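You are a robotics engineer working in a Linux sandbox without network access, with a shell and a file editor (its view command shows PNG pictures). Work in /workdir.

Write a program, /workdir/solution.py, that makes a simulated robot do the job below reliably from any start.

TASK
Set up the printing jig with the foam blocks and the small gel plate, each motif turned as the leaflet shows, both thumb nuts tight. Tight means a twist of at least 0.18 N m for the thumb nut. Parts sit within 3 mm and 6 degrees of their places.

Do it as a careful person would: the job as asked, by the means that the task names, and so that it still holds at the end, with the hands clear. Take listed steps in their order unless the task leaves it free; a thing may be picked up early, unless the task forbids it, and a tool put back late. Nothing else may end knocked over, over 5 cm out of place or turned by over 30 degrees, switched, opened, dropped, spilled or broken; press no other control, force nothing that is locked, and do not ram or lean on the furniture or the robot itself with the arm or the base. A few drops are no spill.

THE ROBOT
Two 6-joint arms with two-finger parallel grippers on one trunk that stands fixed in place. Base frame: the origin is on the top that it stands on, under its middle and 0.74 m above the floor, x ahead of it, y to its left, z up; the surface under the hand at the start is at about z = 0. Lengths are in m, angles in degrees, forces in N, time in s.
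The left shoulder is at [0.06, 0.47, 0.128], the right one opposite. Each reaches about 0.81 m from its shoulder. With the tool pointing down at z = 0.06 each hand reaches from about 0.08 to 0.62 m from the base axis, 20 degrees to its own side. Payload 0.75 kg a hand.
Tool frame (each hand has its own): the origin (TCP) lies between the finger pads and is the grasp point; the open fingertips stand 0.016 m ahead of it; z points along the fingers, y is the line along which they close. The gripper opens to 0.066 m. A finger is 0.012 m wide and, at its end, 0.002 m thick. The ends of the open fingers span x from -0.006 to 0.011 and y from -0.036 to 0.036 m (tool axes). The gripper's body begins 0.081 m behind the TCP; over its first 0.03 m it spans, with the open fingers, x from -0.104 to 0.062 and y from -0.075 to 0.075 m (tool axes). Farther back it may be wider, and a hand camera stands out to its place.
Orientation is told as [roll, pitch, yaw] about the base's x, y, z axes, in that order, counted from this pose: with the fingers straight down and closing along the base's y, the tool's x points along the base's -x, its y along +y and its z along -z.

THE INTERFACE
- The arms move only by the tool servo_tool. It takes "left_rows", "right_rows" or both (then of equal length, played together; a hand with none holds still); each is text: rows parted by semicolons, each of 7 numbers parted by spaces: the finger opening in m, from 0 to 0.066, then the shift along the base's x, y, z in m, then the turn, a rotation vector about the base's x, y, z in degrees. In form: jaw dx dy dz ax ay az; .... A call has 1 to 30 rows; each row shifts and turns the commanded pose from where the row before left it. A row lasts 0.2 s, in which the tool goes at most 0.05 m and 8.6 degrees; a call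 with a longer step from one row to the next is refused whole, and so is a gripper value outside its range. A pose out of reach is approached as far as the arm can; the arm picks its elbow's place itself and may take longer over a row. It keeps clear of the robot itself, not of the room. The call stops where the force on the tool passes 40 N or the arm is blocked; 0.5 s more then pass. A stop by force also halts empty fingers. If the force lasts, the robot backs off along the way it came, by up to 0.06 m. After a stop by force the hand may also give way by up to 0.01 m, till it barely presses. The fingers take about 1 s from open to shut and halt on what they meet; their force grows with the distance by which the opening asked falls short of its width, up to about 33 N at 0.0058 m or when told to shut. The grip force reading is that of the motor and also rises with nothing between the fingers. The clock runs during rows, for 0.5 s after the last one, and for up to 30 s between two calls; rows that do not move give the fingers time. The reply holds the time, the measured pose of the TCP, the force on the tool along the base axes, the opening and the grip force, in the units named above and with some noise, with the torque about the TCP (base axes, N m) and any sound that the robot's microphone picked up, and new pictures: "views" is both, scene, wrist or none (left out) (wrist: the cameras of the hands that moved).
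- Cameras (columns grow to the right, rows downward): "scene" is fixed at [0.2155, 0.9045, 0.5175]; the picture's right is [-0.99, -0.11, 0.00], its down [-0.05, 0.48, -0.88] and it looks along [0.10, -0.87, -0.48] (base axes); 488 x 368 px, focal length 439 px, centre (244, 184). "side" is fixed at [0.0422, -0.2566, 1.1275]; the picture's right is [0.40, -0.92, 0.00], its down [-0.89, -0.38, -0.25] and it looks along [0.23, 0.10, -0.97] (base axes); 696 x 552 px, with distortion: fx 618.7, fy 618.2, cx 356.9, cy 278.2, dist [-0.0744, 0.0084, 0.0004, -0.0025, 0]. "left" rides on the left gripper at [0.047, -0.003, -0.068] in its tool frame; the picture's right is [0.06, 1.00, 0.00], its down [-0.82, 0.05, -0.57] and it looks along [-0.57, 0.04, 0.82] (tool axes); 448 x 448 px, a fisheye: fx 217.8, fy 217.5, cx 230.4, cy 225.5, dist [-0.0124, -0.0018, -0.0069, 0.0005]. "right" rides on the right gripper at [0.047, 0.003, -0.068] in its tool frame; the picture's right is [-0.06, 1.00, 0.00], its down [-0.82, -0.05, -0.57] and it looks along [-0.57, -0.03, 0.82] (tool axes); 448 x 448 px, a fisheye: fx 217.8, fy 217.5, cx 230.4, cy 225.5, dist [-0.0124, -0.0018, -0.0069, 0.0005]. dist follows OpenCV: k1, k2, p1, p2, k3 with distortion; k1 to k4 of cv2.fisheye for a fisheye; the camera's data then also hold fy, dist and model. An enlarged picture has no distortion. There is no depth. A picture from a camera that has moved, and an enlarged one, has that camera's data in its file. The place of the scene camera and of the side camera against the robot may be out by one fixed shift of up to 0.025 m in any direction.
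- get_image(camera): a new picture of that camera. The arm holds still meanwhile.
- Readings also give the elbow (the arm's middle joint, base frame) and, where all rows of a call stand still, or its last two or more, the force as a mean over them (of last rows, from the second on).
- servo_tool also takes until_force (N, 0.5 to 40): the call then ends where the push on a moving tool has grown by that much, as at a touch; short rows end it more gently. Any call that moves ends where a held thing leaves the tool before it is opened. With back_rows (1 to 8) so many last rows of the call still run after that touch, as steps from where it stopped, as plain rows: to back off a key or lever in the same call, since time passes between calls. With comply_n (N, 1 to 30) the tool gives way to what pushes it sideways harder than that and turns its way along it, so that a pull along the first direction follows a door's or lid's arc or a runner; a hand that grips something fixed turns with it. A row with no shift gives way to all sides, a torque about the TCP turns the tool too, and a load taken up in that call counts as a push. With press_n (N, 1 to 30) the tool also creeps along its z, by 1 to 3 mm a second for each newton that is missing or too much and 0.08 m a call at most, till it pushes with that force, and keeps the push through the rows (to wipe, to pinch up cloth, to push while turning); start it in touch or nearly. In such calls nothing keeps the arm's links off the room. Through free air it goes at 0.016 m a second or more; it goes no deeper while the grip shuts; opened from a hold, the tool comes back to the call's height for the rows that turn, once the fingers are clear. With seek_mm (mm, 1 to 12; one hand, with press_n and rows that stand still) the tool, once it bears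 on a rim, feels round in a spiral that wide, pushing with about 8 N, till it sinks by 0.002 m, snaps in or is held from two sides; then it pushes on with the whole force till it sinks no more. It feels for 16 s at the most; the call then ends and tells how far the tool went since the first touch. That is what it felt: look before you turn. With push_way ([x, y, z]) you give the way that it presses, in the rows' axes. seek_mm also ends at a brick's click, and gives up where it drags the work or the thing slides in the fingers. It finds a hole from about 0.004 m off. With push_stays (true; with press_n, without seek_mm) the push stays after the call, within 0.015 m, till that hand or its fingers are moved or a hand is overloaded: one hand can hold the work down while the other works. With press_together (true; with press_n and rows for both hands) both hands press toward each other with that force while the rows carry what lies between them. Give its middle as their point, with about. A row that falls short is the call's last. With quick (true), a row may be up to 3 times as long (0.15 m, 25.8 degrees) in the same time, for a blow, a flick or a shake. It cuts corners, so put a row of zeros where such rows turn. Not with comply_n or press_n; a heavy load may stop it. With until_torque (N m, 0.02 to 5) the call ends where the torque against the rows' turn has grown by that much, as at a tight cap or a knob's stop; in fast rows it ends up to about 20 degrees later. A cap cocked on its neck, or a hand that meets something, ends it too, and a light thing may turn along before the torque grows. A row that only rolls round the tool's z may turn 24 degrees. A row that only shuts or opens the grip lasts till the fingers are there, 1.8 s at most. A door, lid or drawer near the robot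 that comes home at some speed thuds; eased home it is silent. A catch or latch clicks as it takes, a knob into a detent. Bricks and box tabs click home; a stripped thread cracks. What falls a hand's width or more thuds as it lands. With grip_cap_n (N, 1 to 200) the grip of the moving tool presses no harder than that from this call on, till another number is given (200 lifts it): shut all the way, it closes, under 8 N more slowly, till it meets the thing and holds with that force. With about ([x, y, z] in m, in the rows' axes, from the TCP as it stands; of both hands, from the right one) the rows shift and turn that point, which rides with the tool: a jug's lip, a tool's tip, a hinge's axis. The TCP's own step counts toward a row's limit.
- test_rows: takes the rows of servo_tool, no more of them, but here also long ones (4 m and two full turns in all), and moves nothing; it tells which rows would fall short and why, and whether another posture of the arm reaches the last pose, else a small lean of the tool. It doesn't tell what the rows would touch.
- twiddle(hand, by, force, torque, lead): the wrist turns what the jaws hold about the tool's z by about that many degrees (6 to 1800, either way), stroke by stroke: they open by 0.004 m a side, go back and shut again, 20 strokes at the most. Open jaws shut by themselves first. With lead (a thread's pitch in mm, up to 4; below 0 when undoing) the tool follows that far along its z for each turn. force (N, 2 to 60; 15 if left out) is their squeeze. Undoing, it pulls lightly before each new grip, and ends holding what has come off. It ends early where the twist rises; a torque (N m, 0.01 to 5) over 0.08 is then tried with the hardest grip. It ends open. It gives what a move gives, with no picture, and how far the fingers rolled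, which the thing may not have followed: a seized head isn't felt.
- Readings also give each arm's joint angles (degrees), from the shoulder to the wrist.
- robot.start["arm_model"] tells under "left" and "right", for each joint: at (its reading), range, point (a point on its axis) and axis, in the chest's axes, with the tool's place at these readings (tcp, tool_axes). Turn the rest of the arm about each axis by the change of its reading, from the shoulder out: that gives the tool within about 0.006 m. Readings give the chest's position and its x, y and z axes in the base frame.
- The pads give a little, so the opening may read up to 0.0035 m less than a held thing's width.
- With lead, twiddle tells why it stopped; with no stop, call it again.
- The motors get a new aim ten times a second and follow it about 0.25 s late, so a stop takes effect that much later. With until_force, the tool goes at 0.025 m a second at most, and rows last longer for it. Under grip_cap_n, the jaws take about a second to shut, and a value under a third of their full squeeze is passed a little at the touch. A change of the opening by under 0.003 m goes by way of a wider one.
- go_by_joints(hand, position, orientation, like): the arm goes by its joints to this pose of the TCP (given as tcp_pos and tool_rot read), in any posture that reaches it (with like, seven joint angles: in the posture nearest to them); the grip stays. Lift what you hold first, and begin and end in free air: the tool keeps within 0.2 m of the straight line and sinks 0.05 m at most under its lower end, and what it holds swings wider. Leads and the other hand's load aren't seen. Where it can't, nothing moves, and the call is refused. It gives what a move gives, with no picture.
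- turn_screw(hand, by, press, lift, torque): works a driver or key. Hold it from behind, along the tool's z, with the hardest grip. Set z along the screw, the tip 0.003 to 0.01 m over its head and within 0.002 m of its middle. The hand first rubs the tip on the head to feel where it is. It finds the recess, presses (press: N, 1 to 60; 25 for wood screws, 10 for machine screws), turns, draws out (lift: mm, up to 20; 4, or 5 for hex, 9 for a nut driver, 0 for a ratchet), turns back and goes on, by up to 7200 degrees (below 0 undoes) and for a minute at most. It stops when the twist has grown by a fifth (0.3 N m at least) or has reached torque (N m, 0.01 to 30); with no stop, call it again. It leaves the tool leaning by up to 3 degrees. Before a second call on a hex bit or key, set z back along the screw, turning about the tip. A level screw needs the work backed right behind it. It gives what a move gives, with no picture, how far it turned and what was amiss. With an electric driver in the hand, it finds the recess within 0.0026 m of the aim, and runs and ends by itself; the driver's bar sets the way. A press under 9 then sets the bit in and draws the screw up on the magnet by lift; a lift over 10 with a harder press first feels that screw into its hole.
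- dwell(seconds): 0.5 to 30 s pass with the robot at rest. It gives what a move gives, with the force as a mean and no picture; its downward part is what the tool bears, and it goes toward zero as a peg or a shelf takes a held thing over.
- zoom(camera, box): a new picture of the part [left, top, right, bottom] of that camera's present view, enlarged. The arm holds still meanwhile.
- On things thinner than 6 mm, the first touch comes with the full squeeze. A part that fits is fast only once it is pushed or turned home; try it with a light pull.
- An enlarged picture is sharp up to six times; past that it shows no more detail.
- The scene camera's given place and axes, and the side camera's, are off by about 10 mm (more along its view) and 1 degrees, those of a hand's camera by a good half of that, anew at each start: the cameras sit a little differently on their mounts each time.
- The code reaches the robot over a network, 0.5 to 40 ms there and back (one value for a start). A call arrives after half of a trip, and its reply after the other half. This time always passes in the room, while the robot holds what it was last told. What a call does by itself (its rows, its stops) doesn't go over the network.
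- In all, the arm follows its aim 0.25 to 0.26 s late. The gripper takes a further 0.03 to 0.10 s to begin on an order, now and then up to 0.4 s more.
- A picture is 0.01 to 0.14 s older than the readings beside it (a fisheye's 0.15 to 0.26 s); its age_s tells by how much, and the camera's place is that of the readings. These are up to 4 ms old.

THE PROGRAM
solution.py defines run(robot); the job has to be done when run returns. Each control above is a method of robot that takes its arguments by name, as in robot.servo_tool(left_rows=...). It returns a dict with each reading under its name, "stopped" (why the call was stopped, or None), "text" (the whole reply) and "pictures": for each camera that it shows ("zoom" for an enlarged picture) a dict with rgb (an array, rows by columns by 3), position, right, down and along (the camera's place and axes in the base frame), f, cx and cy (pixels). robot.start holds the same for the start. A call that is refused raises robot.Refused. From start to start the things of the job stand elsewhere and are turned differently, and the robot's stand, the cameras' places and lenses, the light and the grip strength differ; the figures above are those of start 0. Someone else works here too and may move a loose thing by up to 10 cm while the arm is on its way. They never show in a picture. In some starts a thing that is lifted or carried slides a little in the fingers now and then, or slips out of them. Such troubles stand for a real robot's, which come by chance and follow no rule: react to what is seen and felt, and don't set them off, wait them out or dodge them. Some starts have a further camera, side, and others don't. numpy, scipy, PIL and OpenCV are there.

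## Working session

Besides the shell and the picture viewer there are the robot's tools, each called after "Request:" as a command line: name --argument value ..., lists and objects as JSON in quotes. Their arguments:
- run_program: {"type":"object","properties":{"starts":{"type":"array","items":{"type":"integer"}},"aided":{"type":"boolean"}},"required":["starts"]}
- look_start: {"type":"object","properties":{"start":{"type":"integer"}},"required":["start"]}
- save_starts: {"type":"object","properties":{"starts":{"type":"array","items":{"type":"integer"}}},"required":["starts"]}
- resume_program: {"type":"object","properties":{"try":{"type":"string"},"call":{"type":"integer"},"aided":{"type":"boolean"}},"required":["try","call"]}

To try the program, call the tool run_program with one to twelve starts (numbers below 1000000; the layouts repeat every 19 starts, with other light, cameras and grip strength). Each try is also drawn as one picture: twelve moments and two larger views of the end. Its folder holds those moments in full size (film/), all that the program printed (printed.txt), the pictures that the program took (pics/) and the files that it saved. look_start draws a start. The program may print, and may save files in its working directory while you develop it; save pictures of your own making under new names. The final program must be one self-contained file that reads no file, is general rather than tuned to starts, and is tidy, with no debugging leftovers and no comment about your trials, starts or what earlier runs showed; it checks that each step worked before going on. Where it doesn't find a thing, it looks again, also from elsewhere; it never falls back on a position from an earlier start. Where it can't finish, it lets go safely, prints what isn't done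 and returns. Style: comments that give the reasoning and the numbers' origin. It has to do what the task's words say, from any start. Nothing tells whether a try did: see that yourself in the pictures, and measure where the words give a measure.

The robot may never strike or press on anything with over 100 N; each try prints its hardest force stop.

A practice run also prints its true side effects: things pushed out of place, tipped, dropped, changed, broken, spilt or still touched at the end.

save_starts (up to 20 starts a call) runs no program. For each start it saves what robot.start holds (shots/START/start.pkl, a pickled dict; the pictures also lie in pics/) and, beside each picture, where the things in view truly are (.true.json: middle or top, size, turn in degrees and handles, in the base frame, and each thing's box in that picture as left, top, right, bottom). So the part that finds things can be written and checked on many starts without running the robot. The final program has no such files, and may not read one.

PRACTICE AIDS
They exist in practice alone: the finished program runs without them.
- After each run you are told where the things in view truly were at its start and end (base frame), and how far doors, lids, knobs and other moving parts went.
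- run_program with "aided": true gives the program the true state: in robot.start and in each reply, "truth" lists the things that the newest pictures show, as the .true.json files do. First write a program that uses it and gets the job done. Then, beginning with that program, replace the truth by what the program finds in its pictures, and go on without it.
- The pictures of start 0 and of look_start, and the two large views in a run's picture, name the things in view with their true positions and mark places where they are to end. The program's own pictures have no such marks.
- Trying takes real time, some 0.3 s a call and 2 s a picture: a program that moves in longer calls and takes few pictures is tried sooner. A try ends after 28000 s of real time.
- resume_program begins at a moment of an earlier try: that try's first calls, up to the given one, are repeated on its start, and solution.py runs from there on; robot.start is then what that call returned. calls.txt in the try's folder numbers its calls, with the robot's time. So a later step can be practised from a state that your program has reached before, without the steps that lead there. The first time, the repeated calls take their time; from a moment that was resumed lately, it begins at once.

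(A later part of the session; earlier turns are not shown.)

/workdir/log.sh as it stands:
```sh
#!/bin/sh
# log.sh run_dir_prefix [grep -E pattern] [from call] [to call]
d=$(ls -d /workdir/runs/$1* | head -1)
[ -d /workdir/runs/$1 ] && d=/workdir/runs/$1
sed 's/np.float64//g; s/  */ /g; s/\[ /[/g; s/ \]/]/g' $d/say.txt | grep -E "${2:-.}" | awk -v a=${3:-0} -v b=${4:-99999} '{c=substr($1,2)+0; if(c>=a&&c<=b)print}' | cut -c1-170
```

```bash
cd /workdir && cat src/60_scene.py src/70_moves.py
```

```text
# ---------------------------------------------------------------- the scene

TIP = np.array([3.5, 0, 16]) * MM  # the middle of the fingers' ends, in the tool frame


def finger_points():
    """Points over the lower part of a finger. It is 2 mm thick at its end and flares outward by 24 degrees."""
    return np.array([(x, y, 16 - up) for up in (0, 4, 8, 14, 22, 32, 45)
                     for x in np.linspace(-2 - 0.37 * up, 9.5 + 0.2 * up, 4) for y in (0.1 * up, 2.2 + 0.44 * up)]) * MM


FINGER_POINTS = finger_points()
# The fingers' carriages, the camera, the gripper's body and the wrist, each with 6 mm to spare.
HAND_POINTS = np.vstack([grid(np.array(box) * MM + (-6 * MM, 6 * MM), 30 * MM) for box in (
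    ((-26, 25), (-60, 60), (-75, -41)), ((30, 72), (-22, 22), (-90, -60)),
    ((-104, 62), (-75, 75), (-111, -81)), ((-40, 40), (-40, 40), (-240, -130)))])


def around(T, reach):
    return T[0, 3] - reach, T[0, 3] + reach, T[1, 3] - reach, T[1, 3] + reach


class Scene:
    """What is known of where things are."""

    def __init__(self):
        self.parts = make_parts()
        self.jig = self.parts['jig']
        self.fitted = []  # the parts that sit in the jig
        self.set_board((0.42, 0.0))

    def set_board(self, middle):
        self.board, self.fixed = np.array(middle), fixtures(middle)

    def others(self, *but):
        return self.fixed + [(p.shape, p.T) for p in self.parts.values() if p.T is not None and p not in but]

    def ground(self, P):
        return BOARD_Z * (np.abs(P[..., :2] - self.board) < (0.27, 0.46)).all(-1)

    def grounds(self, part, near):
        """The heights at which a part may lie about there: on the board, or on the jig and what sits in it."""
        if part is self.jig or np.linalg.norm(near - self.jig.T[:2, 3]) > 0.2:
            return (BOARD_Z,)
        return BOARD_Z, JIG_Z - 6 * MM, JIG_Z + 10 * MM

    def room_beside(self, P, *but):
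        """How far, up to 25 mm, the points stay from everything on the table."""
        least = 25 * MM
        for shape, T in self.others(*but):
            local = apply(inv(T), P)
            near = ((local > shape.low - 25 * MM) & (local < shape.high + 25 * MM)).all(1)
            if near.any():
                least = min(least, shape.distance(local[near]).min())
        return least

    def room(self, P, *but):
        return min((P[:, 2] - self.ground(P)).min(), self.room_beside(P, *but))

    def arm_room(self, arm, T, opening, *but):
        """The room that an arm has at a tool pose. Besides the hand, the upper arm's end may come
        close to the right wall, and the forearm's back to the robot's pole."""
        q = joints_at(arm.hand, T)
        upper_end = SHOULDER[arm.hand] + rz(q[0]) @ ry(q[1]) @ (0, 0, UPPER_ARM[2])
        forearm = np.linspace(chain(arm.hand, q)[0], apply(T, (0, 0, -HAND)), 7)
        hand = apply(T, np.vstack(both_fingers(FINGER_POINTS, opening) + [HAND_POINTS]))
        return self.room(np.vstack([hand, upper_end - (0, 0.055, 0), forearm - (0.035, 0, 0)]), *but)

    def put(self, part, T):
        """Note a part's pose; what sits in the jig goes along with it."""
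        if part is self.jig and part.T is not None:
            for other in self.fitted:
                other.T = other.T if other.T is None else T @ inv(part.T) @ other.T
        part.T = T

    def lock(self):
        """From now on the fitted parts count as parts of the jig, and so help to find it."""
        jig = self.jig
        for part in self.fitted:
            if part.T is not None:
                jig.shape, part.T = jig.shape.joined(part.shape, np.array(SEATS[part.name]) * MM), None
            if part.name == 'frame':  # it covers the jig, which is from then on recognised by it
                jig.colour, jig.marks, jig.period, jig.outline = part.colour, part.marks, part.period, part.outline
                jig.postures = [shift(z=-PLATE)]

    def locate(self, view, part, doubt=spread(4, 3, 3, 3)):
        """Find a part where it was, or as far off as somebody may have moved it. Tells whether it is found."""
        others = self.others(part)
        found = part.refine(view, part.T, doubt, others)
        fits = [found] if found.share > part.good and found.seen > min(part.least, 45) else []
        if not fits or found.share < part.good + 0.08 or part.name in (*NUTS, 'bar'):  # these may have tumbled
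            say('  doubt', part.name, found.seen, found.share)  #DBG
            fits += part.search(view, around(part.T, 0.13), others, self.grounds(part, part.T[:2, 3]))
        found = max(fits, key=lambda f: f.merit, default=None)
        log('locate', part.name, part.T, found and (found.T, found.seen, found.share))  #DBG
        if found:
            self.put(part, found.T)
        return found is not None

    def review(self, view, part):
        """See what lies close to a part now; it may have been moved there from up to 0.1 m away."""
        for other in self.parts.values():
            near = part.size + other.size + 0.02
            if other not in [part, self.jig] + self.fitted and (
                    other.T is None or np.linalg.norm((other.T - part.T)[:2, 3]) < near + 0.11):
                for found in other.search(view, around(part.T, near), self.others(other), count=1):
                    if found.share > other.good + 0.1:
                        say('review found', other.name, found.T[:3, 3] / MM, found.share, other.T is not None and other.T[:3, 3] / MM)  #DBG
                        other.T = found.T


# ---------------------------------------------------------------- looking, carrying, gripping

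PARK = {'left': pose(DOWN, (0.28, 0.47, 0.2)), 'right': pose(DOWN, (0.28, -0.47, 0.2))}
# Points that each arm surveys; the first four of each cover the work area, and the later ones serve a second search.
SURVEY = {'left': ((0.42, 0.06), (0.44, 0.35), (0.22, 0.36), (0.18, 0.08), (0.33, 0.2), (0.35, 0.52), (0.35, -0.08)),
          'right': ((0.43, -0.17), (0.44, -0.45), (0.24, -0.46), (0.18, -0.2), (0.35, -0.32), (0.12, -0.05))}


class Worker:
    """The two arms at the table. One works at a time, while the other waits out of the way."""

    def __init__(self, robot):
        self.robot, self.scene = robot, Scene()
        self.arms = [Arm(robot, hand) for hand in ('left', 'right')]
        self.busy = list(self.arms)
        self.chosen = None  # the latest Grasp that was planned
        self.held = self.source = None  # the Grasp in which the working hand holds a part, and where that lay

    def use(self, arm):
        for other in self.busy:
            if other is not arm:
                self.travel(other, PARK[other.hand], OPEN)
        self.busy = [arm] if arm else []

    def room_at(self, arm, T, jaw=None):
        """The room that the arm and its load have at a tool pose."""
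        if not self.held:
            return self.scene.arm_room(arm, T, OPEN if jaw is None else max(jaw, arm.width))
        part = self.held.part
        load = apply(T @ inv(self.held.G), part.hull)
        # A part may have been moved unseen, so loads keep over the height of the parts anyway.
        return min(self.scene.arm_room(arm, T, arm.width, part), self.scene.room(load, part), load[:, 2].min() - JIG_Z)

    def routes(self, arm, start, goal):
        """Stops for ways up, across and down, the lowest first: what slips out should not fall far."""
        heights = min(start[2, 3], goal[2, 3]) + np.array([0, 15, 30, 45, 60, 80, 110, 150]) * MM
        # Far out, close in or beside the pole there may be no room to turn the hand; it then turns on a detour.
        bearings = [*np.arange(-72, 73, 18) * DEG, *(joints_at(arm.hand, T)[0] for T in (start, goal))]
        places = [SHOULDER[arm.hand] + rz(a) @ (reach, 0, 0) for reach in (0.33, 0.42, 0.51) for a in bearings]
        places.sort(key=lambda p: sum(np.linalg.norm((p - T[:3, 3])[:2]) for T in (start, goal)))
        for place in [None] + places[:15]:
            for height in heights if place is None else heights[1::2]:
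                A, B = (raised(T, max(0, height - T[2, 3])) for T in (start, goal))
                turning = [] if place is None else [pose(T[:3, :3], (*place[:2], T[2, 3])) for T in (A, B)]
                yield [A, *turning, B]

    def travel(self, arm, goal, jaw=None):
        start, best, pace = arm.tool, (-np.inf, None), (30 if self.held else 42) * MM
        # No way has more room than tall things leave at its ends.
        ample = min(11 * MM, *(self.room_at(arm, raised(T, 0.07), jaw) for T in (start, goal))) - MM
        least = min(4 * MM, self.room_at(arm, start, jaw), max(0, self.room_at(arm, goal, jaw))) - MM
        for stops in self.routes(arm, start, goal):
            ways = [arm.way(A, B, pace) for A, B in zip([start] + stops, stops + [goal])]
            if None not in ways:
                room = min(self.room_at(arm, T, jaw) for T in stops[:1] + sum(ways[1:-1], []))
                best = max(best, (room, stops), key=lambda b: b[0])
                if room > max(ample, least):
                    break
        if best[0] < least:
            raise Setback(f'the {arm.hand} arm has no clear way to {np.round(goal[:3, 3], 3)}')
        arm.go(*best[1], goal, jaw=jaw, pace=pace)

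    def look_at(self, arm, point, distance, roll=0, lean=0, tilt=0):
        for T in arm.vantages(np.array(point), distance, roll, lean, tilt):
            if self.room_at(arm, T) > 15 * MM:
                self.use(arm)
                self.travel(arm, T, OPEN)
                return arm.look()
        raise Setback(f'the {arm.hand} camera cannot get over {np.round(point, 2)}')

    def calibrate(self):
        """Measure each camera's place, its white and its arm's joint errors; this also finds the jig.

        Returns the pictures of the jig and those of the table."""
        jig, sightings, shots = self.scene.jig, [], ([], [])
        for arm in self.arms:
            picture = self.robot.start['pictures'][arm.hand]
            arm.white = board_colour(arm.view(picture))
            for x, y in SURVEY[arm.hand][:4]:
                if arm.find_mount(picture) > 0.7:
                    break
                with suppress(Setback):  # something dark was behind the fingers
                    self.look_at(arm, (x, y, 0), 0.2)
                    picture = arm.picture
        mounts = {arm: arm.mount for arm in self.arms}
        for arm in self.arms:
            good = 0
            for roll, lean, tilt, distance in CALIBRATION_VIEWS * 2:
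                aim = (0.3, -0.04, JIG_Z) if jig.T is None else jig.T[:3, 3]
                try:
                    view = self.look_at(arm, aim, distance, roll, lean, tilt)
                except Setback:
                    continue
                shots[roll == 0].append((arm, arm.q, view))
                found = jig.search(view, WORK_AREA, [], doubt=spread(4, 4, 12, 8))
                if found:
                    sightings.append((arm, arm.q, inv(view.eye) @ found[0].T))
                    jig.T, misfits = solve_errors(self.arms, mounts, sightings, found[0].T)
                    good = sum(s[0] is arm and misfit < 3 for s, misfit in zip(sightings, misfits))
                if good == len(CALIBRATION_VIEWS):
                    break
            if good < 4:
                raise Setback('the jig is not to be found')
            say('calibrated', arm.hand, len(misfits), misfits.max(), arm.offsets / DEG, jig.T[:3, 3] / MM, yaw_of(jig.T) / DEG)  #DBG
            for x, y in SURVEY[arm.hand][:4]:
                with suppress(Setback):  # what is missed here is searched for later
                    view = self.look_at(arm, (x, y, 0.02), 0.21)
                    shots[1].append((arm, arm.q, view))
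        for arm, q, view in shots[0] + shots[1]:
            view.eye = tool_at(arm.hand, q + arm.offsets) @ arm.mount
        return [[view for _, _, view in group] for group in shots]

    def spot(self, views, part, grounds=(BOARD_Z,)):
        """Take the clearest sighting of a part in these pictures. Tells whether there is one."""
        others = self.scene.others(part)
        found = [(f.share - np.linalg.norm(f.T[:3, 3] - view.eye[:3, 3]), f) for view in views
                 for f in part.search(view, WORK_AREA, others, grounds, count=2 if part.period else 5)]
        if found:
            self.scene.put(part, max(found, key=lambda f: f[0])[1].T)
        say('spot', part.name, len(found), found and (part.T[:3, 3] / MM, round(yaw_of(part.T) / DEG), round(tilt_of(part.T) / DEG), round(max(found, key=lambda f: f[0])[1].share, 2)))  #DBG
        return bool(found)

    def survey(self):
        of_jig, of_table = self.calibrate()
        self.scene.set_board(find_board(of_jig + of_table))
        say('board', self.scene.board / MM)  #DBG
        # Coloured parts come first, so that their dark motifs and shadows aren't taken for the dark parts.
        for name in ('frame', *BLOCKS, 'gel', 'bar', *NUTS):
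            self.spot(of_table, self.scene.parts[name])

    def seek(self, part, near):
        """Search for a part: from three sides about where it was last, then over the whole table, twice.

        Returns the picture that shows it."""
        nearest = min(self.arms, key=lambda arm: np.linalg.norm(SHOULDER[arm.hand][:2] - near) - 0.15 * (arm in self.busy))
        places = sorted(((arm, xy) for arm in self.arms for xy in SURVEY[arm.hand]),
                        key=lambda p: (p[0] is not nearest, np.linalg.norm(p[1] - near)))
        looks = [(nearest, near, roll) for roll in (0, 90, -90)] + [(*p, roll) for roll in (0, 110) for p in places]
        for arm, xy, roll in looks:
            try:
                view = self.look_at(arm, (*xy, 0.02), max(0.14, 1.4 * part.size), roll)
            except Setback:
                continue
            if self.spot([view], part, self.scene.grounds(part, np.array(xy))):
                return view
        raise Lost(f'the {part.name} is not to be found')

    def pick(self, part, goal, way):
        """Grip a part so that it can be brought to its goal, or nearer. Returns the rest of the plan."""
        scene = self.scene
        for _ in range(6):
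            if part.T is None:
                self.seek(part, goal[:2, 3])
            try:
                grasp, target, final = plan(scene, self.arms, part, goal, way)
            except Setback:  # it, or something beside it, may not lie as was thought
                scene.review(self.seek(part, part.T[:2, 3]), part)
                grasp, target, final = plan(scene, self.arms, part, goal, way)
            arm, before, self.chosen = grasp.arm, part.T, grasp
            self.use(arm)
            self.travel(arm, raised(part.T @ grasp.G, HOVER), OPEN)
            view = arm.look()
            if not scene.locate(view, part):
                self.seek(part, before[:2, 3])
                continue
            part.T = part.turned_like(part.T, before)
            if part.name in NUTS and tilt_of(part.T) < 12 * DEG:  # it stands level; the picture tells that less well
                part.T = flat(*part.T[:3, 3], yaw_of(part.T))
            scene.review(view, part)
            opening, moved = grasp.taking(part.T)[1], untwist(inv(before) @ part.T)
            say('seen', part.name, moved[:3] / DEG, moved[3:] / MM, 'tilt', tilt_of(part.T) / DEG, 'z', part.T[2, 3] / MM, opening)  #DBG
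            if opening and np.linalg.norm(moved[3:]) < 15 * MM and np.linalg.norm(moved[:3]) < 20 * DEG:
                self.close_on(grasp, opening)
                # The fingers square and centre the part; only along their faces it stays as it lay.
                grasp.G = grasp.G @ twist(untwist(inv(part.T @ grasp.G) @ arm.tool) * (0, 1, 0, 1, 0, 1))
                self.held, self.source = grasp, part.T
                return target, final
        raise Setback(f'the {part.name} does not stay where it is seen')

    def close_on(self, grasp, opening):
        """Come down from over a part and shut the fingers on it."""
        arm, T = grasp.arm, grasp.part.T @ grasp.G
        arm.go(arm.over(T, 18 * MM), jaw=opening, pace=10 * MM, rest=2)
        arm.go(T, pace=6 * MM, free=False)
        if arm.tool[2, 3] - T[2, 3] < 6 * MM:  # else a finger has landed on something
            arm.settle(T, 1.7 * MM, TIP)
        if abs(arm.tool[2, 3] - T[2, 3]) < 3.5 * MM:
            arm.grip(0, grip_cap_n=grasp.force)
        say('grip', untwist(inv(T) @ arm.tool)[3:] / MM, 'width', arm.width / MM)  #DBG
        if not -4.5 * MM < arm.width - grasp.width < 2 * MM:
            self.let_go(arm, opening)
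            raise Setback(f'the fingers did not close on the {grasp.part.name}')

    def let_go(self, arm, opening):
        """Open the fingers where the hand stands, and draw it up."""
        if self.held:
            self.held.part.T, self.held = self.held.carried(), None
        if abs(arm.tool[2, 1]) < 0.7:
            arm.grip(min(opening, OPEN))
        else:  # one finger lies under the part, and would throw it back if it rose
            arm.grip(arm.width + 6 * MM)
            arm.go(arm.tool @ shift(z=-18 * MM), pace=4 * MM, free=False)
        self.lift(arm, HOVER)

    def lift(self, arm, height, jaw=None):
        """Go straight up, as far toward that height as the arm reaches."""
        ends = (raised(arm.tool, h) for h in np.linspace(height, 0, 9))
        arm.go(next((T for T in ends if arm.way(arm.tool, T)), arm.tool), jaw=jaw, pace=12 * MM)

    def check_hold(self, view):
        """See how the part sits in the fingers. It can tilt only about the line along which they close."""
        grasp, part = self.held, self.held.part
        if grasp.arm.width < grasp.width - 6 * MM:
            raise Setback(f'the {part.name} slipped out of the fingers')
        doubt = spread(1, 2, 2.5, 2.5)
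        doubt[:2] += (1 if part.name in NUTS else 5) * DEG * np.abs(grasp.G[:2, 1])
        found = part.refine(view, grasp.carried(), doubt, (), 8)
        slid = untwist(inv(grasp.carried()) @ found.T)  #DBG
        say('hold', part.name, found.seen, found.share, slid[:3] / DEG, slid[3:] / MM, 'tip in part', apply(inv(found.T) @ grasp.arm.tool, TIP) / MM, 'w', grasp.arm.width / MM)  #DBG
        log('hold', part.name, grasp.carried(), (found.T, found.seen, found.share))  #DBG
        part.T, grasp.G = found.T, inv(found.T) @ grasp.arm.tool

    def set_down(self, spot):
        grasp, arm = self.held, self.held.arm
        self.travel(arm, raised(spot, 20 * MM) @ grasp.G)
        self.check_hold(arm.look())
        arm.go(raised(spot, min(grasp.drop(spot), 8 * MM) - 1.5 * MM) @ grasp.G, pace=6 * MM, free=False)
        self.let_go(arm, grasp.width + 12 * MM)
        grasp.part.T = spot

    def free_hand(self):
        """After a setback: put down what the hand still holds, or find what it has lost."""
        grasp = self.held
        if grasp is None:
            return
        arm, part = grasp.arm, grasp.part
        arm.grip(0)
        if arm.width < grasp.width - 6 * MM:
            near, part.T, self.held = arm.tool[:2, 3], None, None
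            self.seek(part, near)
            return
        spots = (T for spot in free_spots(self.scene, part, arm.tool[:2, 3]) for T in spins(part, spot))
        for spot in islice((T for T in spots if grasp.leaving(T) < 10), 0, 60, 20):
            with suppress(Setback):
                return self.set_down(spot)
            if not self.held or arm.width < grasp.width - 6 * MM:
                return self.free_hand()
        self.set_down(self.source)

    def finish(self):
        """Leave the hands empty and out of the way."""
        with suppress(Setback):
            self.free_hand()
        if self.held:  # there is no better place for it: lower it onto whatever is below
            arm, part = self.held.arm, self.held.part
            with suppress(Setback):
                while self.scene.room(apply(self.held.carried(), part.hull), part) > 3 * MM:
                    before = arm.tool[2, 3]
                    arm.go(raised(arm.tool, -5 * MM), free=False)
                    if before - arm.tool[2, 3] < MM:
                        break
            self.let_go(arm, OPEN)
        self.use(None)
```

```bash
cd /workdir && ./log.sh 033_start57 '.' 160 205 | cut -c1-240; echo; ./log.sh 033_start60 '.' 140 290 | cut -c1-240
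```

```text
[162 352s p44] poke [-78.5 -51. 5.72] -> [-79.43 -49.74 8.73]
[165 355s p45] PLACED moon [0.45 0.4 1.82] [-0.62 -1.87 -0.39]
[167 357s p46] spot bar 0 []
[169 362s p47] spot bar 1 (array([378.93, -80.47, 46.05]), 3, 5, (0.64))
[171 367s p48] spot bar 0 []
[173 371s p49] spot bar 1 (array([378.12, -72.99, 49.09]), 3, 0, (0.62))
[173 371s p49] plan bar ('right', 90, 0, 5.5) 9.75 True
[176 383s p50] doubt bar 106 0.51
[176 383s p50] seen bar [-1.84 0.45 0.28] [0.11 -11.19 3.2] tilt 1.71 z 52.26 0.03
[179 388s p50] grip [-0.33 -0.61 -0.79] width 0.00
[181 391s p50] SETBACK the fingers did not close on the bar
[182 391s p51] doubt bar 106 0.64
[182 391s p51] PLACED bar [0.17 -1.62 17.38] [0.69 -0.17 0.12]
[182 391s p51] plan bar ('right', 270, 0, 5.5) 14.75 True
[185 400s p52] doubt bar 106 0.70
[185 400s p52] seen bar [14.42 0.53 0.42] [-0.3 -3.35 -10.74] tilt 13.80 z 45.28 None
[187 407s p53] spot bar 2 (array([378.69, -86.52, 38.14]), 2, 5, (0.82))
[187 407s p53] SETBACK no grasp brings the bar to its place
[188 407s p54] doubt bar 48 0.87
[188 407s p54] PLACED bar [2.68 -1.31 14.17] [-1.79 -0.59 0.46]
[190 414s p54] poke [-86.4 -56. 4.5] -> [-86.94 -56.59 4.96]
[193 419s p54] poke [-86.4 34. 4.5] -> [-86.52 33.68 5.97]
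[194 420s p54] plan gel ('left', 270, -20, 10.5) 5.90 True
[197 426s p55] seen gel [0.2 5.83 0.14] [1.76 1.2 2.93] tilt 6.92 z 17.34 0.07
[200 431s p55] grip [-0.32 0.15 -0.22] width 55.70
[202 437s p56] hold gel 198 0.60 [-0.45 -0.05 -0.77] [0.3 0.49 0.86] tip in part [-0.24 -4.3 -1.95] w 55.70
[202 437s p56] doubt jig 477 0.63
[203 439s p56] at [-4. -3. 11.5] -> [-3.54 -2.21 10.91] [-2.68 5.96 0.17] drop 0.75
[204 440s p56] at [-4. 4. 11.5] -> [-4.71 3.24 9.95] [-2.88 6.05 0.06] drop 0.75
[205 441s p56] at [-4. 2.5 8.] -> [-4.87 2.36 7.33] [-0.25 6.19 -0.03] drop 0.75

[141 324s p40] PLACED moon [-0.73 0.93 5.39] [-6.42 -0. 0.19]
[143 328s p40] poke [-58.5 -51. 6.5] -> [-57.47 -53.83 16.06]
[147 334s p40] poke [-58.5 -71. 13.16] -> [-58.54 -75.55 19.33]
[150 337s p41] PLACED moon [-0.49 0.64 6.55] [-14.62 -1.71 -0.53]
[152 341s p41] poke [-58.5 -51. 6.5] -> [-55.17 -53.19 15.83]
[156 347s p41] poke [-58.5 -71. 17.25] -> [-58.46 -74.5 20.49]
[159 350s p42] PLACED moon [-0.91 1.91 5.06] [-17.51 -1.25 0.79]
[161 354s p42] poke [-58.5 -51. 6.5] -> [-55.32 -52.29 14.96]
[162 355s p42] plan bar ('left', 90, 10, 5.5) 11.89 True
[164 361s p43] doubt bar 106 0.84
[164 361s p43] review found gel [404.92 342.81 21.23] 0.67 [404.24 340.05 17.04]
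[164 361s p43] seen bar [0.74 0.67 0.58] [0.87 2.6 -6.74] tilt 2.23 z 18.64 0.03
[166 364s p43] settle [2.29 -0.51 2.22]
[167 365s p43] settle [1.42 -0.38 1.69]
[169 368s p43] grip [0.34 0.29 0.08] width 14.80
[171 374s p44] hold bar 89 0.86 [2.2 0.01 -0.13] [0.85 -0.02 -1.76] tip in part [-0.84 -1.47 -3.61] w 14.80
[172 376s p44] at [-4. 0. 13.5] -> [-3.51 -1.45 13.26] [0.09 0.1 0.04] drop 5.25
[173 377s p44] at [4. 0. 13.5] -> [1.82 -0.35 11.96] [0.34 0.22 -0.] drop 5.25
[174 378s p44] at [2. 0. -2.] -> [1.74 -0.27 7.42] [0.13 0.12 0.12] drop 5.25
[177 381s p45] doubt bar 106 0.82
[177 381s p45] PLACED bar [-0.68 -0. 0.79] [-2.93 0.56 -0.08]
[179 385s p45] poke [-86.4 -56. 4.5] -> [-84.69 -57.34 11.24]
[182 391s p45] poke [-86.4 34. 4.5] -> [-84.46 33.1 10.75]
[183 392s p45] plan gel ('left', 270, 0, 16) 28.50 [160. -40. 13.]
[185 398s p46] seen gel [-0.22 1.37 -0.37] [-4.09 -1.62 -3.44] tilt 2.27 z 17.52 0.07
[188 402s p46] grip [1.1 -0.89 -0.61] width 55.60
[190 408s p47] hold gel 206 0.65 [-0.05 1.49 0.47] [-0.56 0.1 0.34] tip in part [0.76 1.11 -7.18] w 55.60
[193 413s p47] plan gel ('right', 90, 0, 10.5) 3.50 True
[196 422s p48] seen gel [-0.65 1.63 0.13] [1.62 -1.19 -0.7] tilt 1.75 z 12.30 0.07
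[199 426s p48] grip [0.16 -0.04 -1.39] width 54.50
[202 435s p49] hold gel 209 0.65 [-0.6 -1.22 0.53] [-0.42 1.86 -0.] tip in part [0.39 -1.98 -0.64] w 54.00
[203 437s p49] at [-4. -3. 11.5] -> [-4.95 -3.52 11.17] [-2.38 6.3 0.07] drop 0.00
[204 438s p49] at [-4. 4. 11.5] -> [-4.65 -2.03 12.06] [-3.61 6.6 0.03] drop 0.00
[205 439s p49] at [-4. 2.5 8.] -> [-4.52 -2.65 8.73] [-0.89 6.52 0.12] drop 0.00
[206 441s p49] at [5. 1.5 8.] -> [-3.06 -2.7 7.61] [-1.39 7.31 0.56] drop 0.00
[207 442s p49] at [4.5 1. 2.5] -> [-3.1 -2.49 8.69] [-0.68 4.83 0.44] drop 0.00
[208 444s p49] at [2. 1. -2.] -> [0.54 2.61 9.68] [0.69 0.16 -0.] drop 0.00
[208 444s p49] wiggle 9.68
[209 447s p49] wiggle 7.04
[210 451s p49] wiggle 6.44
[213 456s p50] hold gel 196 0.61 [-4.92 0.16 -0.22] [0.03 -0.83 0.26] tip in part [0.37 -1.06 -0.99] w 54.00
[215 458s p51] hold gel 199 0.59 [-0.31 0.32 0.17] [-0.04 0.15 -0.24] tip in part [0.41 -1.21 -0.76] w 54.00
[216 459s p51] at [-4. -3. 11.5] -> [-4.27 -3.12 11.56] [-2.5 6.03 -0.14] drop 0.00
[217 460s p51] at [-4. 4. 11.5] -> [-3.16 -1.52 11.8] [-3.43 6.45 -0.21] drop 0.00
[218 462s p51] at [-4. 2.5 8.] -> [-2.87 -2.11 8.96] [-0.93 6.48 -0.13] drop 0.00
[219 463s p51] at [5. 1.5 8.] -> [-0.39 -2.05 8.62] [-1.22 7.18 0.26] drop 0.00
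[220 464s p51] at [4.5 1. 2.5] -> [-1.1 -2.11 8.61] [-0.35 4.22 0.25] drop 0.00
[221 466s p51] at [2. 1. -2.] -> [0.02 -2.18 7.75] [-0.14 0.5 0.23] drop 0.00
[221 466s p51] wiggle 7.75
[222 469s p51] wiggle 5.30
[223 473s p51] wiggle 5.39
[226 478s p52] hold gel 184 0.62 [-4.88 -0.56 -0.01] [-0.13 0.23 -0.39] tip in part [0.54 -1.41 -0.49] w 54.10
[228 480s p53] hold gel 180 0.62 [-0.15 0.53 0.07] [0.27 0.09 0.32] tip in part [0.27 -1.5 -0.82] w 54.00
[230 482s p54] hold gel 185 0.60 [0.22 -0.46 -0.1] [-0.22 -0.04 -0.29] tip in part [0.5 -1.46 -0.53] w 54.00
[231 483s p54] at [-4. -3. 11.5] -> [-3.31 -3.33 11.65] [-2.47 6.12 -0.16] drop 0.00
[231 483s p54] SETBACK the right arm has no way to [0.433 -0.08 0.059]
[235 494s p55] hold gel 180 0.65 [-0.71 0.67 0.12] [0.25 -0.15 -0.01] tip in part [0.25 -1.31 -0.53] w 54.00
[238 499s p55] plan gel ('right', 270, 20, 10.5) 10.18 True
[241 507s p56] seen gel [-0.24 -0.95 -0.09] [1.99 -1.22 -0.14] tilt 0.98 z 12.86 0.07
[244 512s p56] grip [1.45 0.15 0.17] width 55.70
[246 516s p57] hold gel 214 0.60 [1.63 1.05 0.37] [0.52 -1.59 -0.45] tip in part [-0.47 6.56 -0.8] w 55.70
[247 517s p57] at [-4. -3. 11.5] -> [-4.04 -4.82 9.84] [-2.75 6.07 -0.08] drop 0.00
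[248 519s p57] at [-4. 4. 11.5] -> [-3.74 -2.48 7.89] [-3.47 6.31 -0.06] drop 0.00
[249 520s p57] at [-4. 2.5 8.] -> [-3.62 -2.73 6.82] [-0.63 6.1 0.09] drop 0.00
[250 521s p57] at [5. 1.5 8.] -> [-1.81 -2.71 6.31] [-1.33 7.03 0.64] drop 0.00
[251 522s p57] at [4.5 1. 2.5] -> [-1.83 -2.67 7.28] [-0.78 4.48 0.43] drop 0.00
[252 524s p57] at [2. 1. -2.] -> [-2.18 -2.33 8.15] [-0. 0.71 -0.01] drop 0.00
[252 524s p57] wiggle 8.15
[253 527s p57] wiggle 3.39
[257 534s p58] PLACED gel [0.47 -1.23 4.27] [5.17 -0.78 -0.29]
[259 538s p58] poke [58.5 -56. 6.] -> [59.33 -54.87 12.59]
[262 544s p58] poke [58.5 34. 6.] -> [58.24 35.35 11.24]
[263 545s p58] plan frame ('right', 180, 30, 14) 4.54 True
[266 555s p59] seen frame [-0.28 0.77 0.] [-0.91 3.59 0.55] tilt 0.55 z 21.88 0.03
[269 560s p59] grip [-1.24 -0.64 0.14] width 13.70
[271 564s p60] hold frame 167 0.78 [-0.11 -0.32 -0.19] [-0.61 -0.01 -0.27] tip in part [6.43 70.02 5.52] w 13.70
[273 567s p60] settle [2.23 2.06 -1.86]
[274 568s p60] settle [-0.94 -0.42 -2.17]
[275 569s p60] settle [-0.63 -0.84 -0.25]
[279 580s p60] HANG 0 0 [-0.36 -0.48 20.89 -0.35 1.05 -0.41] [-0.39 0.93 13.85 0.01 0.87 -0.17] [0.68 0.85 13.99 -0.09 0.97 -0.23] [2.25 2.59 16.32 0.44 -1.01 0.12] 14.35
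[282 583s p61] hold frame 167 0.80 [-0.12 0.79 -0.06] [-0.43 -0.04 0.44] tip in part [6.71 70.06 5.32] w 13.70
[284 587s p61] settle [0.59 -1.03 -0.59]
[285 588s p61] settle [-0.44 0.98 1.3]
[286 588s p61] settle [-0.83 2.94 0.02]
[290 599s p61] HANG 0 0 [-0.49 0.24 18. -0.22 1.48 0.15] [0.85 -0.44 14.46 -0.1 1.18 0.03] [0.85 -0.26 14.53 0.06 1.39 -0.18] [2.02 0.09 15.72 0.3 -0.12 -0.39] 15.18
```

```bash
cd /workdir && cat src/65_plan.py
```

```text
# ---------------------------------------------------------------- choosing grasps

class Handling:
    """How a part is gripped: across its width at a point of its top (mm), with the fingers' ends one of depths below
    it, the hand turned by one of turns (at 0 the fingers close along the part's y) and pitched by one of pitches.
    With roll, the top is the face that a turn by so many degrees about the part's y leads to."""

    def __init__(self, width, depths, turns, point=(0, 0, 0), force=18, pitches=range(-30, 31, 10), pitch_cost=0.12,
                 roll=0, cost=0):
        self.width, self.depths, self.turns, self.point = width * MM, depths, turns, np.array(point) * MM
        self.force, self.pitches, self.pitch_cost, self.roll, self.cost = force, pitches, pitch_cost, roll, cost


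# A seated block stands 10 mm out of its pocket. Beside a neighbour it is held by its top 5 mm and let drop that far.
HANDLING = {name: [Handling(40, (13, 8.5, 5), (0, 90, 180, 270))] for name in BLOCKS}
HANDLING['bar'] = [Handling(16, (13, 5.5), (90, 270))]
HANDLING['gel'] = [Handling(56, (16, 10.5), (90, 270), (0, 0, 8.5))]
# The frame is held by its handle; where that is out of reach, it is fetched by the strip between its windows.
HANDLING['frame'] = [Handling(14, (14,), (0, 180), (0, 70, 18), 33, range(-40, 41, 5)),
                     Handling(24.4, (5.5,), (90, 270), (15.8, 17, 0), 33, range(-20, 21, 10), cost=40)]
# A pitched hand swings the wrist round as it turns a nut, and so allows only short strokes.
HANDLING['nut'] = HANDLING['other nut'] = [Handling(25, (8,), range(0, 360, 30), (0, 0, 0), 33, range(-40, 41, 5), 3)]
TUMBLED_NUT = Handling(25, (4,), (), (0, 0, -5))  # it is held by the middle of its knob
TUMBLED_BAR = [Handling(20, (6,), (90, 270), (8 * side, 0, -10), roll=90 * side) for side in (-1, 1)]

HOVER = 32 * MM  # how far over a grasp the hand stops to look
REGRIP = 25  # the cost of putting a part down on the way; one unit is about a millimetre of lost room


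class Grasp:
    """The tool's pose G in a part's frame. The hand may pitch about the line along which the fingers close."""

    def __init__(self, scene, arm, part, handling, turn, pitch, depth):
        self.scene, self.arm, self.part, self.turn, self.pitch = scene, arm, part, turn, pitch
        self.width, self.force = handling.width, handling.force
        R = ry(handling.roll * DEG) @ rz(turn * DEG) @ DOWN @ ry(pitch * DEG)
        self.G = pose(R, handling.point - R @ (TIP - depth * MM * UP))
        self.cost = handling.cost + handling.pitch_cost * abs(pitch) + 0.5 * (handling.depths[0] - depth)
        self.label = (arm.hand, turn, pitch, depth)  #DBG

    def carried(self):
        """The part's pose while it is held."""
        return self.arm.tool @ inv(self.G)

    def room(self, T, opening):
        return self.scene.arm_room(self.arm, T @ self.G, opening, self.part)

    def strain(self, T):
        """The cost of working at this pose of the part, which grows near the joints' limits; inf if out of reach."""
        tool = T @ self.G
        if not (self.arm.reaches(tool) and self.arm.reaches(raised(tool, HOVER + 5 * MM))):
            return np.inf
        _, _, elbow, _, wrist, roll = joints_at(self.arm.hand, raised(tool, HOVER)) / DEG
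        folded = 1.5 * max(0, elbow - 144)  # at about 153 degrees the arm would meet itself
        return 0.012 * max(0, 58 - elbow) ** 2 + folded + 0.3 * max(0, abs(roll) - 155) + 0.3 * max(0, wrist - 116)

    def blame(self):
        """The cost of being like grasps that have failed on this part."""
        return sum(5 * (self.arm is failed.arm) * (1 + (self.turn == failed.turn) * (1 + 2 * (self.pitch == failed.pitch)))
                   for failed in self.part.failed)

    def taking(self, T):
        """The cost of gripping the part at T, and the opening to come with."""
        cost = self.cost + self.strain(T) + self.blame()
        for gap in (7, 4.5, 2.5) if cost < np.inf else ():
            opening = min(self.width + 2 * gap * MM, OPEN)
            rooms = [self.room(raised(T, h), opening) / MM for h in (0, 10 * MM, HOVER)]
            if min(rooms) > 1.5:  # what is still close while the hand hovers is tall, and hard to get round
                return cost + (7 - gap) + max(0, 4 - min(rooms)) + 2 * max(0, 12 - rooms[-1]), opening
        return np.inf, None

    def drop(self, T, most=7.5 * MM):
        """How far over T the part must be let go for the hand to have room; inf if that is more than most."""
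        return next((h for h in np.arange(0, most + 1e-6, 0.75 * MM)
                     if self.room(raised(T, h), self.width + 4 * MM) > 0.2 * MM), np.inf)

    def leaving(self, T, way=()):
        """The cost of leaving the part at T, to which it comes by these poses."""
        cost = max(self.strain(step) for step in (T, *way))
        return cost + self.drop(T) / MM if cost < np.inf else cost

    def stroke(self, T):
        """The turns, 4 degrees apart, of the longest clockwise stroke that this grasp allows on a nut at T."""
        if abs(self.pitch) > 25:
            return []
        turns = np.arange(0, -720, -6)
        poses = [T @ pose(rz(a * DEG)) for a in turns[:60]]
        joints = np.array([joints_at(self.arm.hand, P @ self.G) for P in poses])
        free = [jump < 20 * DEG and self.arm.reaches(raised(P @ self.G, 20 * MM)) and self.room(P, self.width + 12 * MM) > 2 * MM
                and self.room(raised(P, HOVER), OPEN) > 8 * MM  # up there the hand turns back
                for P, jump in zip(poses, np.abs(joints - np.roll(joints, 1, 0)).max(1))]
        best = run = []
        for turn, ok in zip(turns, free * 2):  # the wrist's stops always leave a gap
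            run = run + [turn] if ok else []
            best = max(best, run, key=len)
        return [pose(rz(a * DEG)) for a in range(best[0], best[-1] - 1, -4)] if best else []


def all_grasps(scene, arms, part, handlings=None, turns=None):
    return [Grasp(scene, arm, part, handling, turn, pitch, depth) for handling in handlings or HANDLING[part.name]
            for arm in arms for turn in turns or handling.turns for pitch in handling.pitches for depth in handling.depths]


def free_spots(scene, part, near):
    """Level poses with room all round, where both arms reach; those closest to near come first."""
    points = part.shape.points()
    if part.name == 'frame':  # it seldom has room beside the jig, but lies well across the studs and blocks
        for turn in (90, 270, 180, 135, 225, 45, 315):
            T = scene.jig.T @ flat(0, 0, STUD_TOP + PLATE, turn * DEG)
            if scene.room_beside(apply(T, points), part, scene.jig) > 12 * MM:
                yield T
    lowest = points[points[:, 2] < part.shape.low[2] + MM]
    places = ground_grid((0.14, 0.5, -0.3, 0.3), 0, 0.02)[..., :2].reshape(-1, 2)
    for x, y in sorted(places, key=lambda xy: np.linalg.norm(xy - near)):
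        for yaw in np.arange(0, part.period or 1, 45 * DEG):
            ground = scene.ground(apply(flat(x, y, 0, yaw), lowest * 1.2 + np.sign(lowest) * 8 * MM))
            T = flat(x, y, ground[0] - part.shape.low[2], yaw)
            # Not across the board's edge; and a nut may roll a little.
            if ground.min() == ground.max() and scene.room_beside(apply(T, lowest), part) > (18 if part.period else 24) * MM:
                yield T


def spins(part, T):
    """The poses in which the part looks as it does at T."""
    return [T @ pose(rz(turn)) for turn in np.arange(0, 2 * np.pi - 0.01, part.period or 30 * DEG)]


def plan_righting(scene, arms, part):
    """For a nut that has tumbled: the grasp, and the pose to leave it in, as upright as the hand can pitch it.

    The hand's body lets it pitch by about 40 degrees each way, so a nut on its top takes two rounds."""
    level = np.arctan2(part.T[2, 1], part.T[2, 0]) / DEG  # the turn at which the fingers close level
    leans = {turn: abs(part.T[2, :3] @ rz(turn * DEG)[:, 1]) for turn in level + np.arange(0, 360, 15)}
    grasps = [(abs(pitch) + 100 * lean, Grasp(scene, arm, part, TUMBLED_NUT, turn, pitch, 4))
              for arm in arms for turn, lean in leans.items() if lean < 0.55 for pitch in range(-180, 180, 5)]
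    cost, grasp = min(((cost + 0.5 * g.taking(part.T)[0], g) for cost, g in grasps if (part.T @ g.G)[2, 2] < -0.7),
                      key=lambda e: e[0])
    spots = list(islice(free_spots(scene, part, (0.3, -0.25)), 12)) if cost < np.inf else []
    for tilt in sorted(range(-180, 180, 5), key=abs):
        lying = shift(z=part.shape.low[2]) @ resting(part.shape, ry(tilt * DEG) @ rz(-grasp.turn * DEG))
        poses = [T @ lying for spot in spots for T in spins(part, spot)] if (lying @ grasp.G)[2, 2] < -0.7 else []
        for T in sorted(poses, key=grasp.strain):
            if grasp.strain(T) < 10 and grasp.drop(T, 0) == 0:
                say('plan righting', grasp.label, tilt_of(part.T) / DEG, tilt, T[:3, 3] / MM)  #DBG
                return grasp, T, False
    raise Setback(f'no grasp stands the {part.name} up')


def plan_rolling(scene, arms, part):
    """For the bar on its side: the grasp, and the pose to leave it in, from which it tips upright.

    It tips from 37 degrees on. The hand then lies so flat that it has room only if the bar is on top of the blocks."""
    grasps = [g for g in all_grasps(scene, arms, part, TUMBLED_BAR) if (part.T @ g.G)[2, 2] < 0]
    grasp = min(grasps, key=lambda g: g.taking(part.T)[0])
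    lying = min((resting(part.shape, ry(tilt * DEG)) for tilt in (-27, 27)), key=lambda T: (T @ grasp.G)[2, 2])
    poses = [scene.jig.T @ flat(x * MM, y * MM, BLOCK_TOP, turn * DEG) @ lying
             for x in (-38, -50) for y in (-11, -40, 18) for turn in range(0, 360, 30)]
    for T in sorted(poses, key=grasp.strain) if grasp.taking(part.T)[1] else ():
        if grasp.strain(T) < 20 and grasp.drop(T, 0) == 0 and scene.room(apply(T, part.hull), part) > MM:
            say('plan righting', grasp.label, tilt_of(part.T) / DEG, T[:3, 3] / MM)  #DBG
            return grasp, T, False
    raise Setback('no grasp rolls the bar upright')


def endings(scene, arms, grasps, goal, way):
    """Each way to leave a part at its goal, to which it comes by these steps: its cost, grasp and pose."""
    part = grasps[0].part
    if part.name not in NUTS:
        return [(g.leaving(T, [goal @ step @ inv(goal) @ T for step in way]), g, T) for g in grasps for T in spins(part, goal)]
    # A nut is round, so grasps that differ by a turn allow the same stroke. The first must start the thread.
    strokes = {(g.arm, g.pitch): 4 * len(g.stroke(raised(goal, 6 * MM))) for g in all_grasps(scene, arms, part, turns=(0,))}
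    return [((360 - strokes[g.arm, g.pitch]) / 8 if strokes[g.arm, g.pitch] > 70 else np.inf, g, goal) for g in grasps]


def plan(scene, arms, part, goal, way):
    """The grasp, the pose to bring the part to, and whether that is the goal or a spot to grip it anew at."""
    if part.name in NUTS and tilt_of(part.T) > 22 * DEG:
        return plan_righting(scene, arms, part)
    if part.name == 'bar' and tilt_of(part.T) > 45 * DEG:
        return plan_rolling(scene, arms, part)
    taking = {g: g.taking(part.T)[0] for g in all_grasps(scene, arms, part)}
    ends = sorted(endings(scene, arms, list(taking), goal, way), key=lambda e: -e[0])
    options = [(taking[g] + cost, g, T, True) for cost, g, T in ends]
    firsts = sorted((g for g in taking if taking[g] < np.inf), key=taking.get)[:12]
    seconds = {g: cost for cost, g, _ in ends if cost < np.inf}
    if firsts and seconds and min(o[0] for o in options) > REGRIP + taking[firsts[0]] + ends[-1][0]:
        options += islice(relays(scene, {g: taking[g] for g in firsts}, seconds, goal), 30)
    cost, grasp, T, final = min(options, key=lambda o: o[0])
    if cost == np.inf:
        raise Setback(f'no grasp brings the {part.name} to its place')
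    say('plan', part.name, grasp.label, cost, final or T[:3, 3] / MM)  #DBG
    return grasp, T, final


def relays(scene, firsts, seconds, goal):
    """Ways to put a part down with one grasp and take it up with another; the grasps come with their costs."""
    part = next(iter(firsts)).part
    for spot in free_spots(scene, part, goal[:2, 3]):
        first, T = min(((g, T) for g in firsts for T in spins(part, spot)), key=lambda e: firsts[e[0]] + e[0].strain(e[1]))
        second = min(seconds, key=lambda g: seconds[g] + g.cost + g.strain(T))
        cost = REGRIP + firsts[first] + first.leaving(T) + second.taking(T)[0] + seconds[second]
        if cost < np.inf:
            yield cost, first, T, False
```

```bash
cd /workdir && ./log.sh 033_start57 '.' 0 50 | cut -c1-200; echo; ./log.sh 033_start60 '.' 100 143 | cut -c1-240; ./log.sh 033_start59 '.' 160 200 | cut -c1-240
```

```text
[15 37s p7] calibrated left 7 2.55 [0. 0.09 -0.05 -1.2 1.99 1.06] [288.31 -104.83 27.99] -177.71
[38 87s p18] calibrated right 14 2.56 [0.71 0.15 -0.46 -1.59 1.56 -0.06] [293.82 -102.84 27.98] -177.16
[47 103s p22] board [468. -46.]
[47 103s p22] spot frame 4 (array([276.43, -361.92, 22.43]), -175, 5, (0.83))
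[47 103s p22] spot heart 2 (array([420.01, 321.87, 25.84]), -86, 1, (0.85))
[47 103s p22] spot tree 3 (array([168.83, 124.81, 23.74]), -61, 3, (0.83))
[47 103s p22] spot house 5 (array([460.04, 12.77, 23.42]), -150, 3, (0.82))
[47 103s p22] spot fish 3 (array([503.07, 285.02, 24.82]), 110, 2, (0.86))
[47 103s p22] spot moon 4 (array([235.53, 207.5 , 26.27]), -34, 2, (0.86))
[47 103s p22] spot boat 6 (array([394.7 , 162.9 , 25.12]), -149, 1, (0.84))
[47 103s p22] spot gel 2 (array([352.54, 435.67, 14.4]), 102, 2, (0.77))
[47 103s p22] spot bar 0 []
[47 103s p22] spot nut 9 (array([499.15, -303.55, 21.66]), 0, 1, (0.85))
[47 103s p22] spot other nut 3 (array([496.74, -535.84, 15.82]), 1, 87, (0.78))
[47 103s p22] plan tree ('right', 0, 20, 8.5) 5.05 True
[49 138s p23] review found moon [234.66 207.37 23.42] 0.84 [235.53 207.5 26.27]
[49 138s p23] seen tree [4.82 2.44 -0.27] [0.07 -1.29 -3.94] tilt 5.59 z 19.79 0.05

[102 247s p33] hold house 97 0.78 [0.05 0.45 0.16] [-0.53 0.93 0.66] tip in part [2.54 -0.95 -5.35] w 38.70
[103 248s p33] at [-3. -3. 13.5] -> [-3.56 -4.19 14.62] [-0.2 0.23 0.04] drop 7.50
[104 250s p33] at [-3. 3. 13.5] -> [-3. 1.99 13.22] [-0.1 0.36 0.19] drop 7.50
[105 251s p33] at [4. 2.5 13.5] -> [0.46 1.83 10.93] [0.61 0.57 0.09] drop 7.50
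[106 252s p33] at [2. 2. -2.] -> [0.34 -0.87 4.73] [-0.05 -0.11 -0.3] drop 7.50
[109 255s p34] PLACED house [0.64 -2.25 0.] [1.46 0.47 -0.46]
[109 255s p34] plan boat ('left', 90, 30, 5) 10.78 True
[111 262s p35] review found moon [322.95 219.75 24.68] 0.83 [322.17 221.82 24.56]
[111 262s p35] seen boat [1.02 0.32 0.14] [-0.03 -0.78 -0.6] tilt 1.06 z 24.81 0.05
[114 268s p35] grip [0.95 0.36 -0.49] width 38.70
[116 274s p36] hold boat 101 0.84 [0.27 0.06 -0.24] [0.97 -0.54 0.37] tip in part [-0.95 -2.67 -3.69] w 38.70
[117 276s p36] at [-3. -3. 13.5] -> [-2.94 -3.2 14.07] [-0.23 -0.12 0.01] drop 0.00
[118 277s p36] at [-3. 3. 13.5] -> [-4.02 1.82 15.85] [-0.3 0.06 0.04] drop 0.00
[119 278s p36] at [-3. 3. 5.] -> [-4.32 1.39 6.02] [-0.49 0.03 -0.] drop 0.00
[120 280s p36] at [4. 1. 5.] -> [1.57 1.28 3.15] [-0.02 0.61 0.06] drop 0.00
[121 281s p36] at [2. 0. -2.] -> [1.49 0.29 0.59] [-0.27 0.16 -0.06] drop 0.00
[124 284s p37] PLACED boat [-0.12 0.47 0.] [1.04 0.46 0.29]
[124 284s p37] plan moon ('left', 90, 30, 5) 15.10 True
[127 297s p38] seen moon [0.42 -1.97 0.28] [-1.22 0.63 0.45] tilt 1.26 z 25.20 0.05
[129 300s p38] settle [1.19 -1.77 1.3]
[131 303s p38] grip [0.36 0.75 -0.16] width 38.70
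[134 316s p39] hold moon 88 0.86 [0.96 -0.23 -0.03] [0.86 0.7 0.4] tip in part [-0.88 -3.46 -4.39] w 38.70
[135 318s p39] at [-3. -3. 13.5] -> [-1.27 -1.65 12.46] [0.08 0.17 -0.11] drop 7.50
[136 319s p39] at [-3. 3. 13.5] -> [-1.33 2.49 14.6] [0.05 0.25 0.31] drop 7.50
[137 320s p39] at [4. 2.5 13.5] -> [1.4 1.29 11.4] [0.13 0.55 -0.39] drop 7.50
[138 322s p39] at [2. 2. -2.] -> [1.18 -0.78 9.33] [-0.58 0.3 -0.1] drop 7.50
[141 324s p40] PLACED moon [-0.73 0.93 5.39] [-6.42 -0. 0.19]
[143 328s p40] poke [-58.5 -51. 6.5] -> [-57.47 -53.83 16.06]
[161 353s p44] hold bar 86 0.83 [-1.99 -0.03 -0.27] [0.12 0.76 0.64] tip in part [-0.11 -2.78 -5.15] w 14.60
[162 354s p44] at [-4. 0. 13.5] -> [-3.34 -0.66 11.46] [-0.27 -0.02 -0.26] drop 7.50
[163 356s p44] at [4. 0. 13.5] -> [1.21 -1.11 13.1] [-0.3 -0.03 -0.02] drop 7.50
[164 357s p44] at [2. 0. -2.] -> [-0.23 0.48 8.77] [0.52 0.29 0.29] drop 7.50
[167 360s p45] doubt bar 89 0.69
[167 360s p45] PLACED bar [0.6 -3.81 17.68] [0.99 0.13 0.35]
[167 360s p45] plan bar ('right', 270, 10, 5.5) 13.30 True
[170 369s p46] doubt bar 106 0.66
[170 369s p46] seen bar [2.97 -0.19 -0.64] [0.89 -4.8 -16.07] tilt 2.00 z 40.04 None
[172 376s p47] spot bar 2 (array([426.48, -33.01, 38.85]), 4, 3, (0.82))
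[172 376s p47] SETBACK no grasp brings the bar to its place
[173 376s p48] doubt bar 59 0.86
[173 376s p48] PLACED bar [3.3 2.98 10.81] [6.64 0.12 -2.04]
[175 383s p48] poke [-86.4 -56. 4.5] -> [-87.36 -57.43 11.53]
[178 388s p48] poke [-86.4 34. 4.5] -> [-87.93 33.61 10.96]
[179 389s p48] plan gel ('left', 270, -10, 10.5) 3.95 True
[182 396s p49] seen gel [1.19 1.82 -0.88] [1.45 -0.63 -4.89] tilt 5.50 z 16.42 0.07
[185 401s p49] grip [-0.21 -0.92 -1.24] width 55.40
[187 407s p50] hold gel 197 0.66 [-0.26 0.94 0.5] [-0.29 1.02 2.2] tip in part [0.31 -2.81 -2.79] w 55.40
[188 409s p50] at [-4. -3. 11.5] -> [-3.01 -4.4 12.24] [-2.89 5.44 0.06] drop 1.50
[189 410s p50] at [-4. 4. 11.5] -> [-4.34 0.01 9.94] [-3.55 5.8 -0.11] drop 1.50
[190 411s p50] at [-4. 2.5 8.] -> [-4.08 0.05 9.97] [-1.02 5.88 -0.02] drop 1.50
[191 412s p50] at [5. 1.5 8.] -> [-2.83 0.03 9.9] [-0.14 5.99 0.34] drop 1.50
[192 414s p50] at [4.5 1. 2.5] -> [-2.84 -0.02 10.54] [0.36 4.45 0.22] drop 1.50
[193 415s p50] at [2. 1. -2.] -> [-3.52 -0.02 11.4] [0.43 0.86 0.12] drop 1.50
[193 415s p50] wiggle 11.40
[194 419s p50] wiggle 11.59
[195 422s p50] wiggle 11.57
[199 428s p51] PLACED gel [0.27 -1.8 -0.] [0.77 2.37 0.14]
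```

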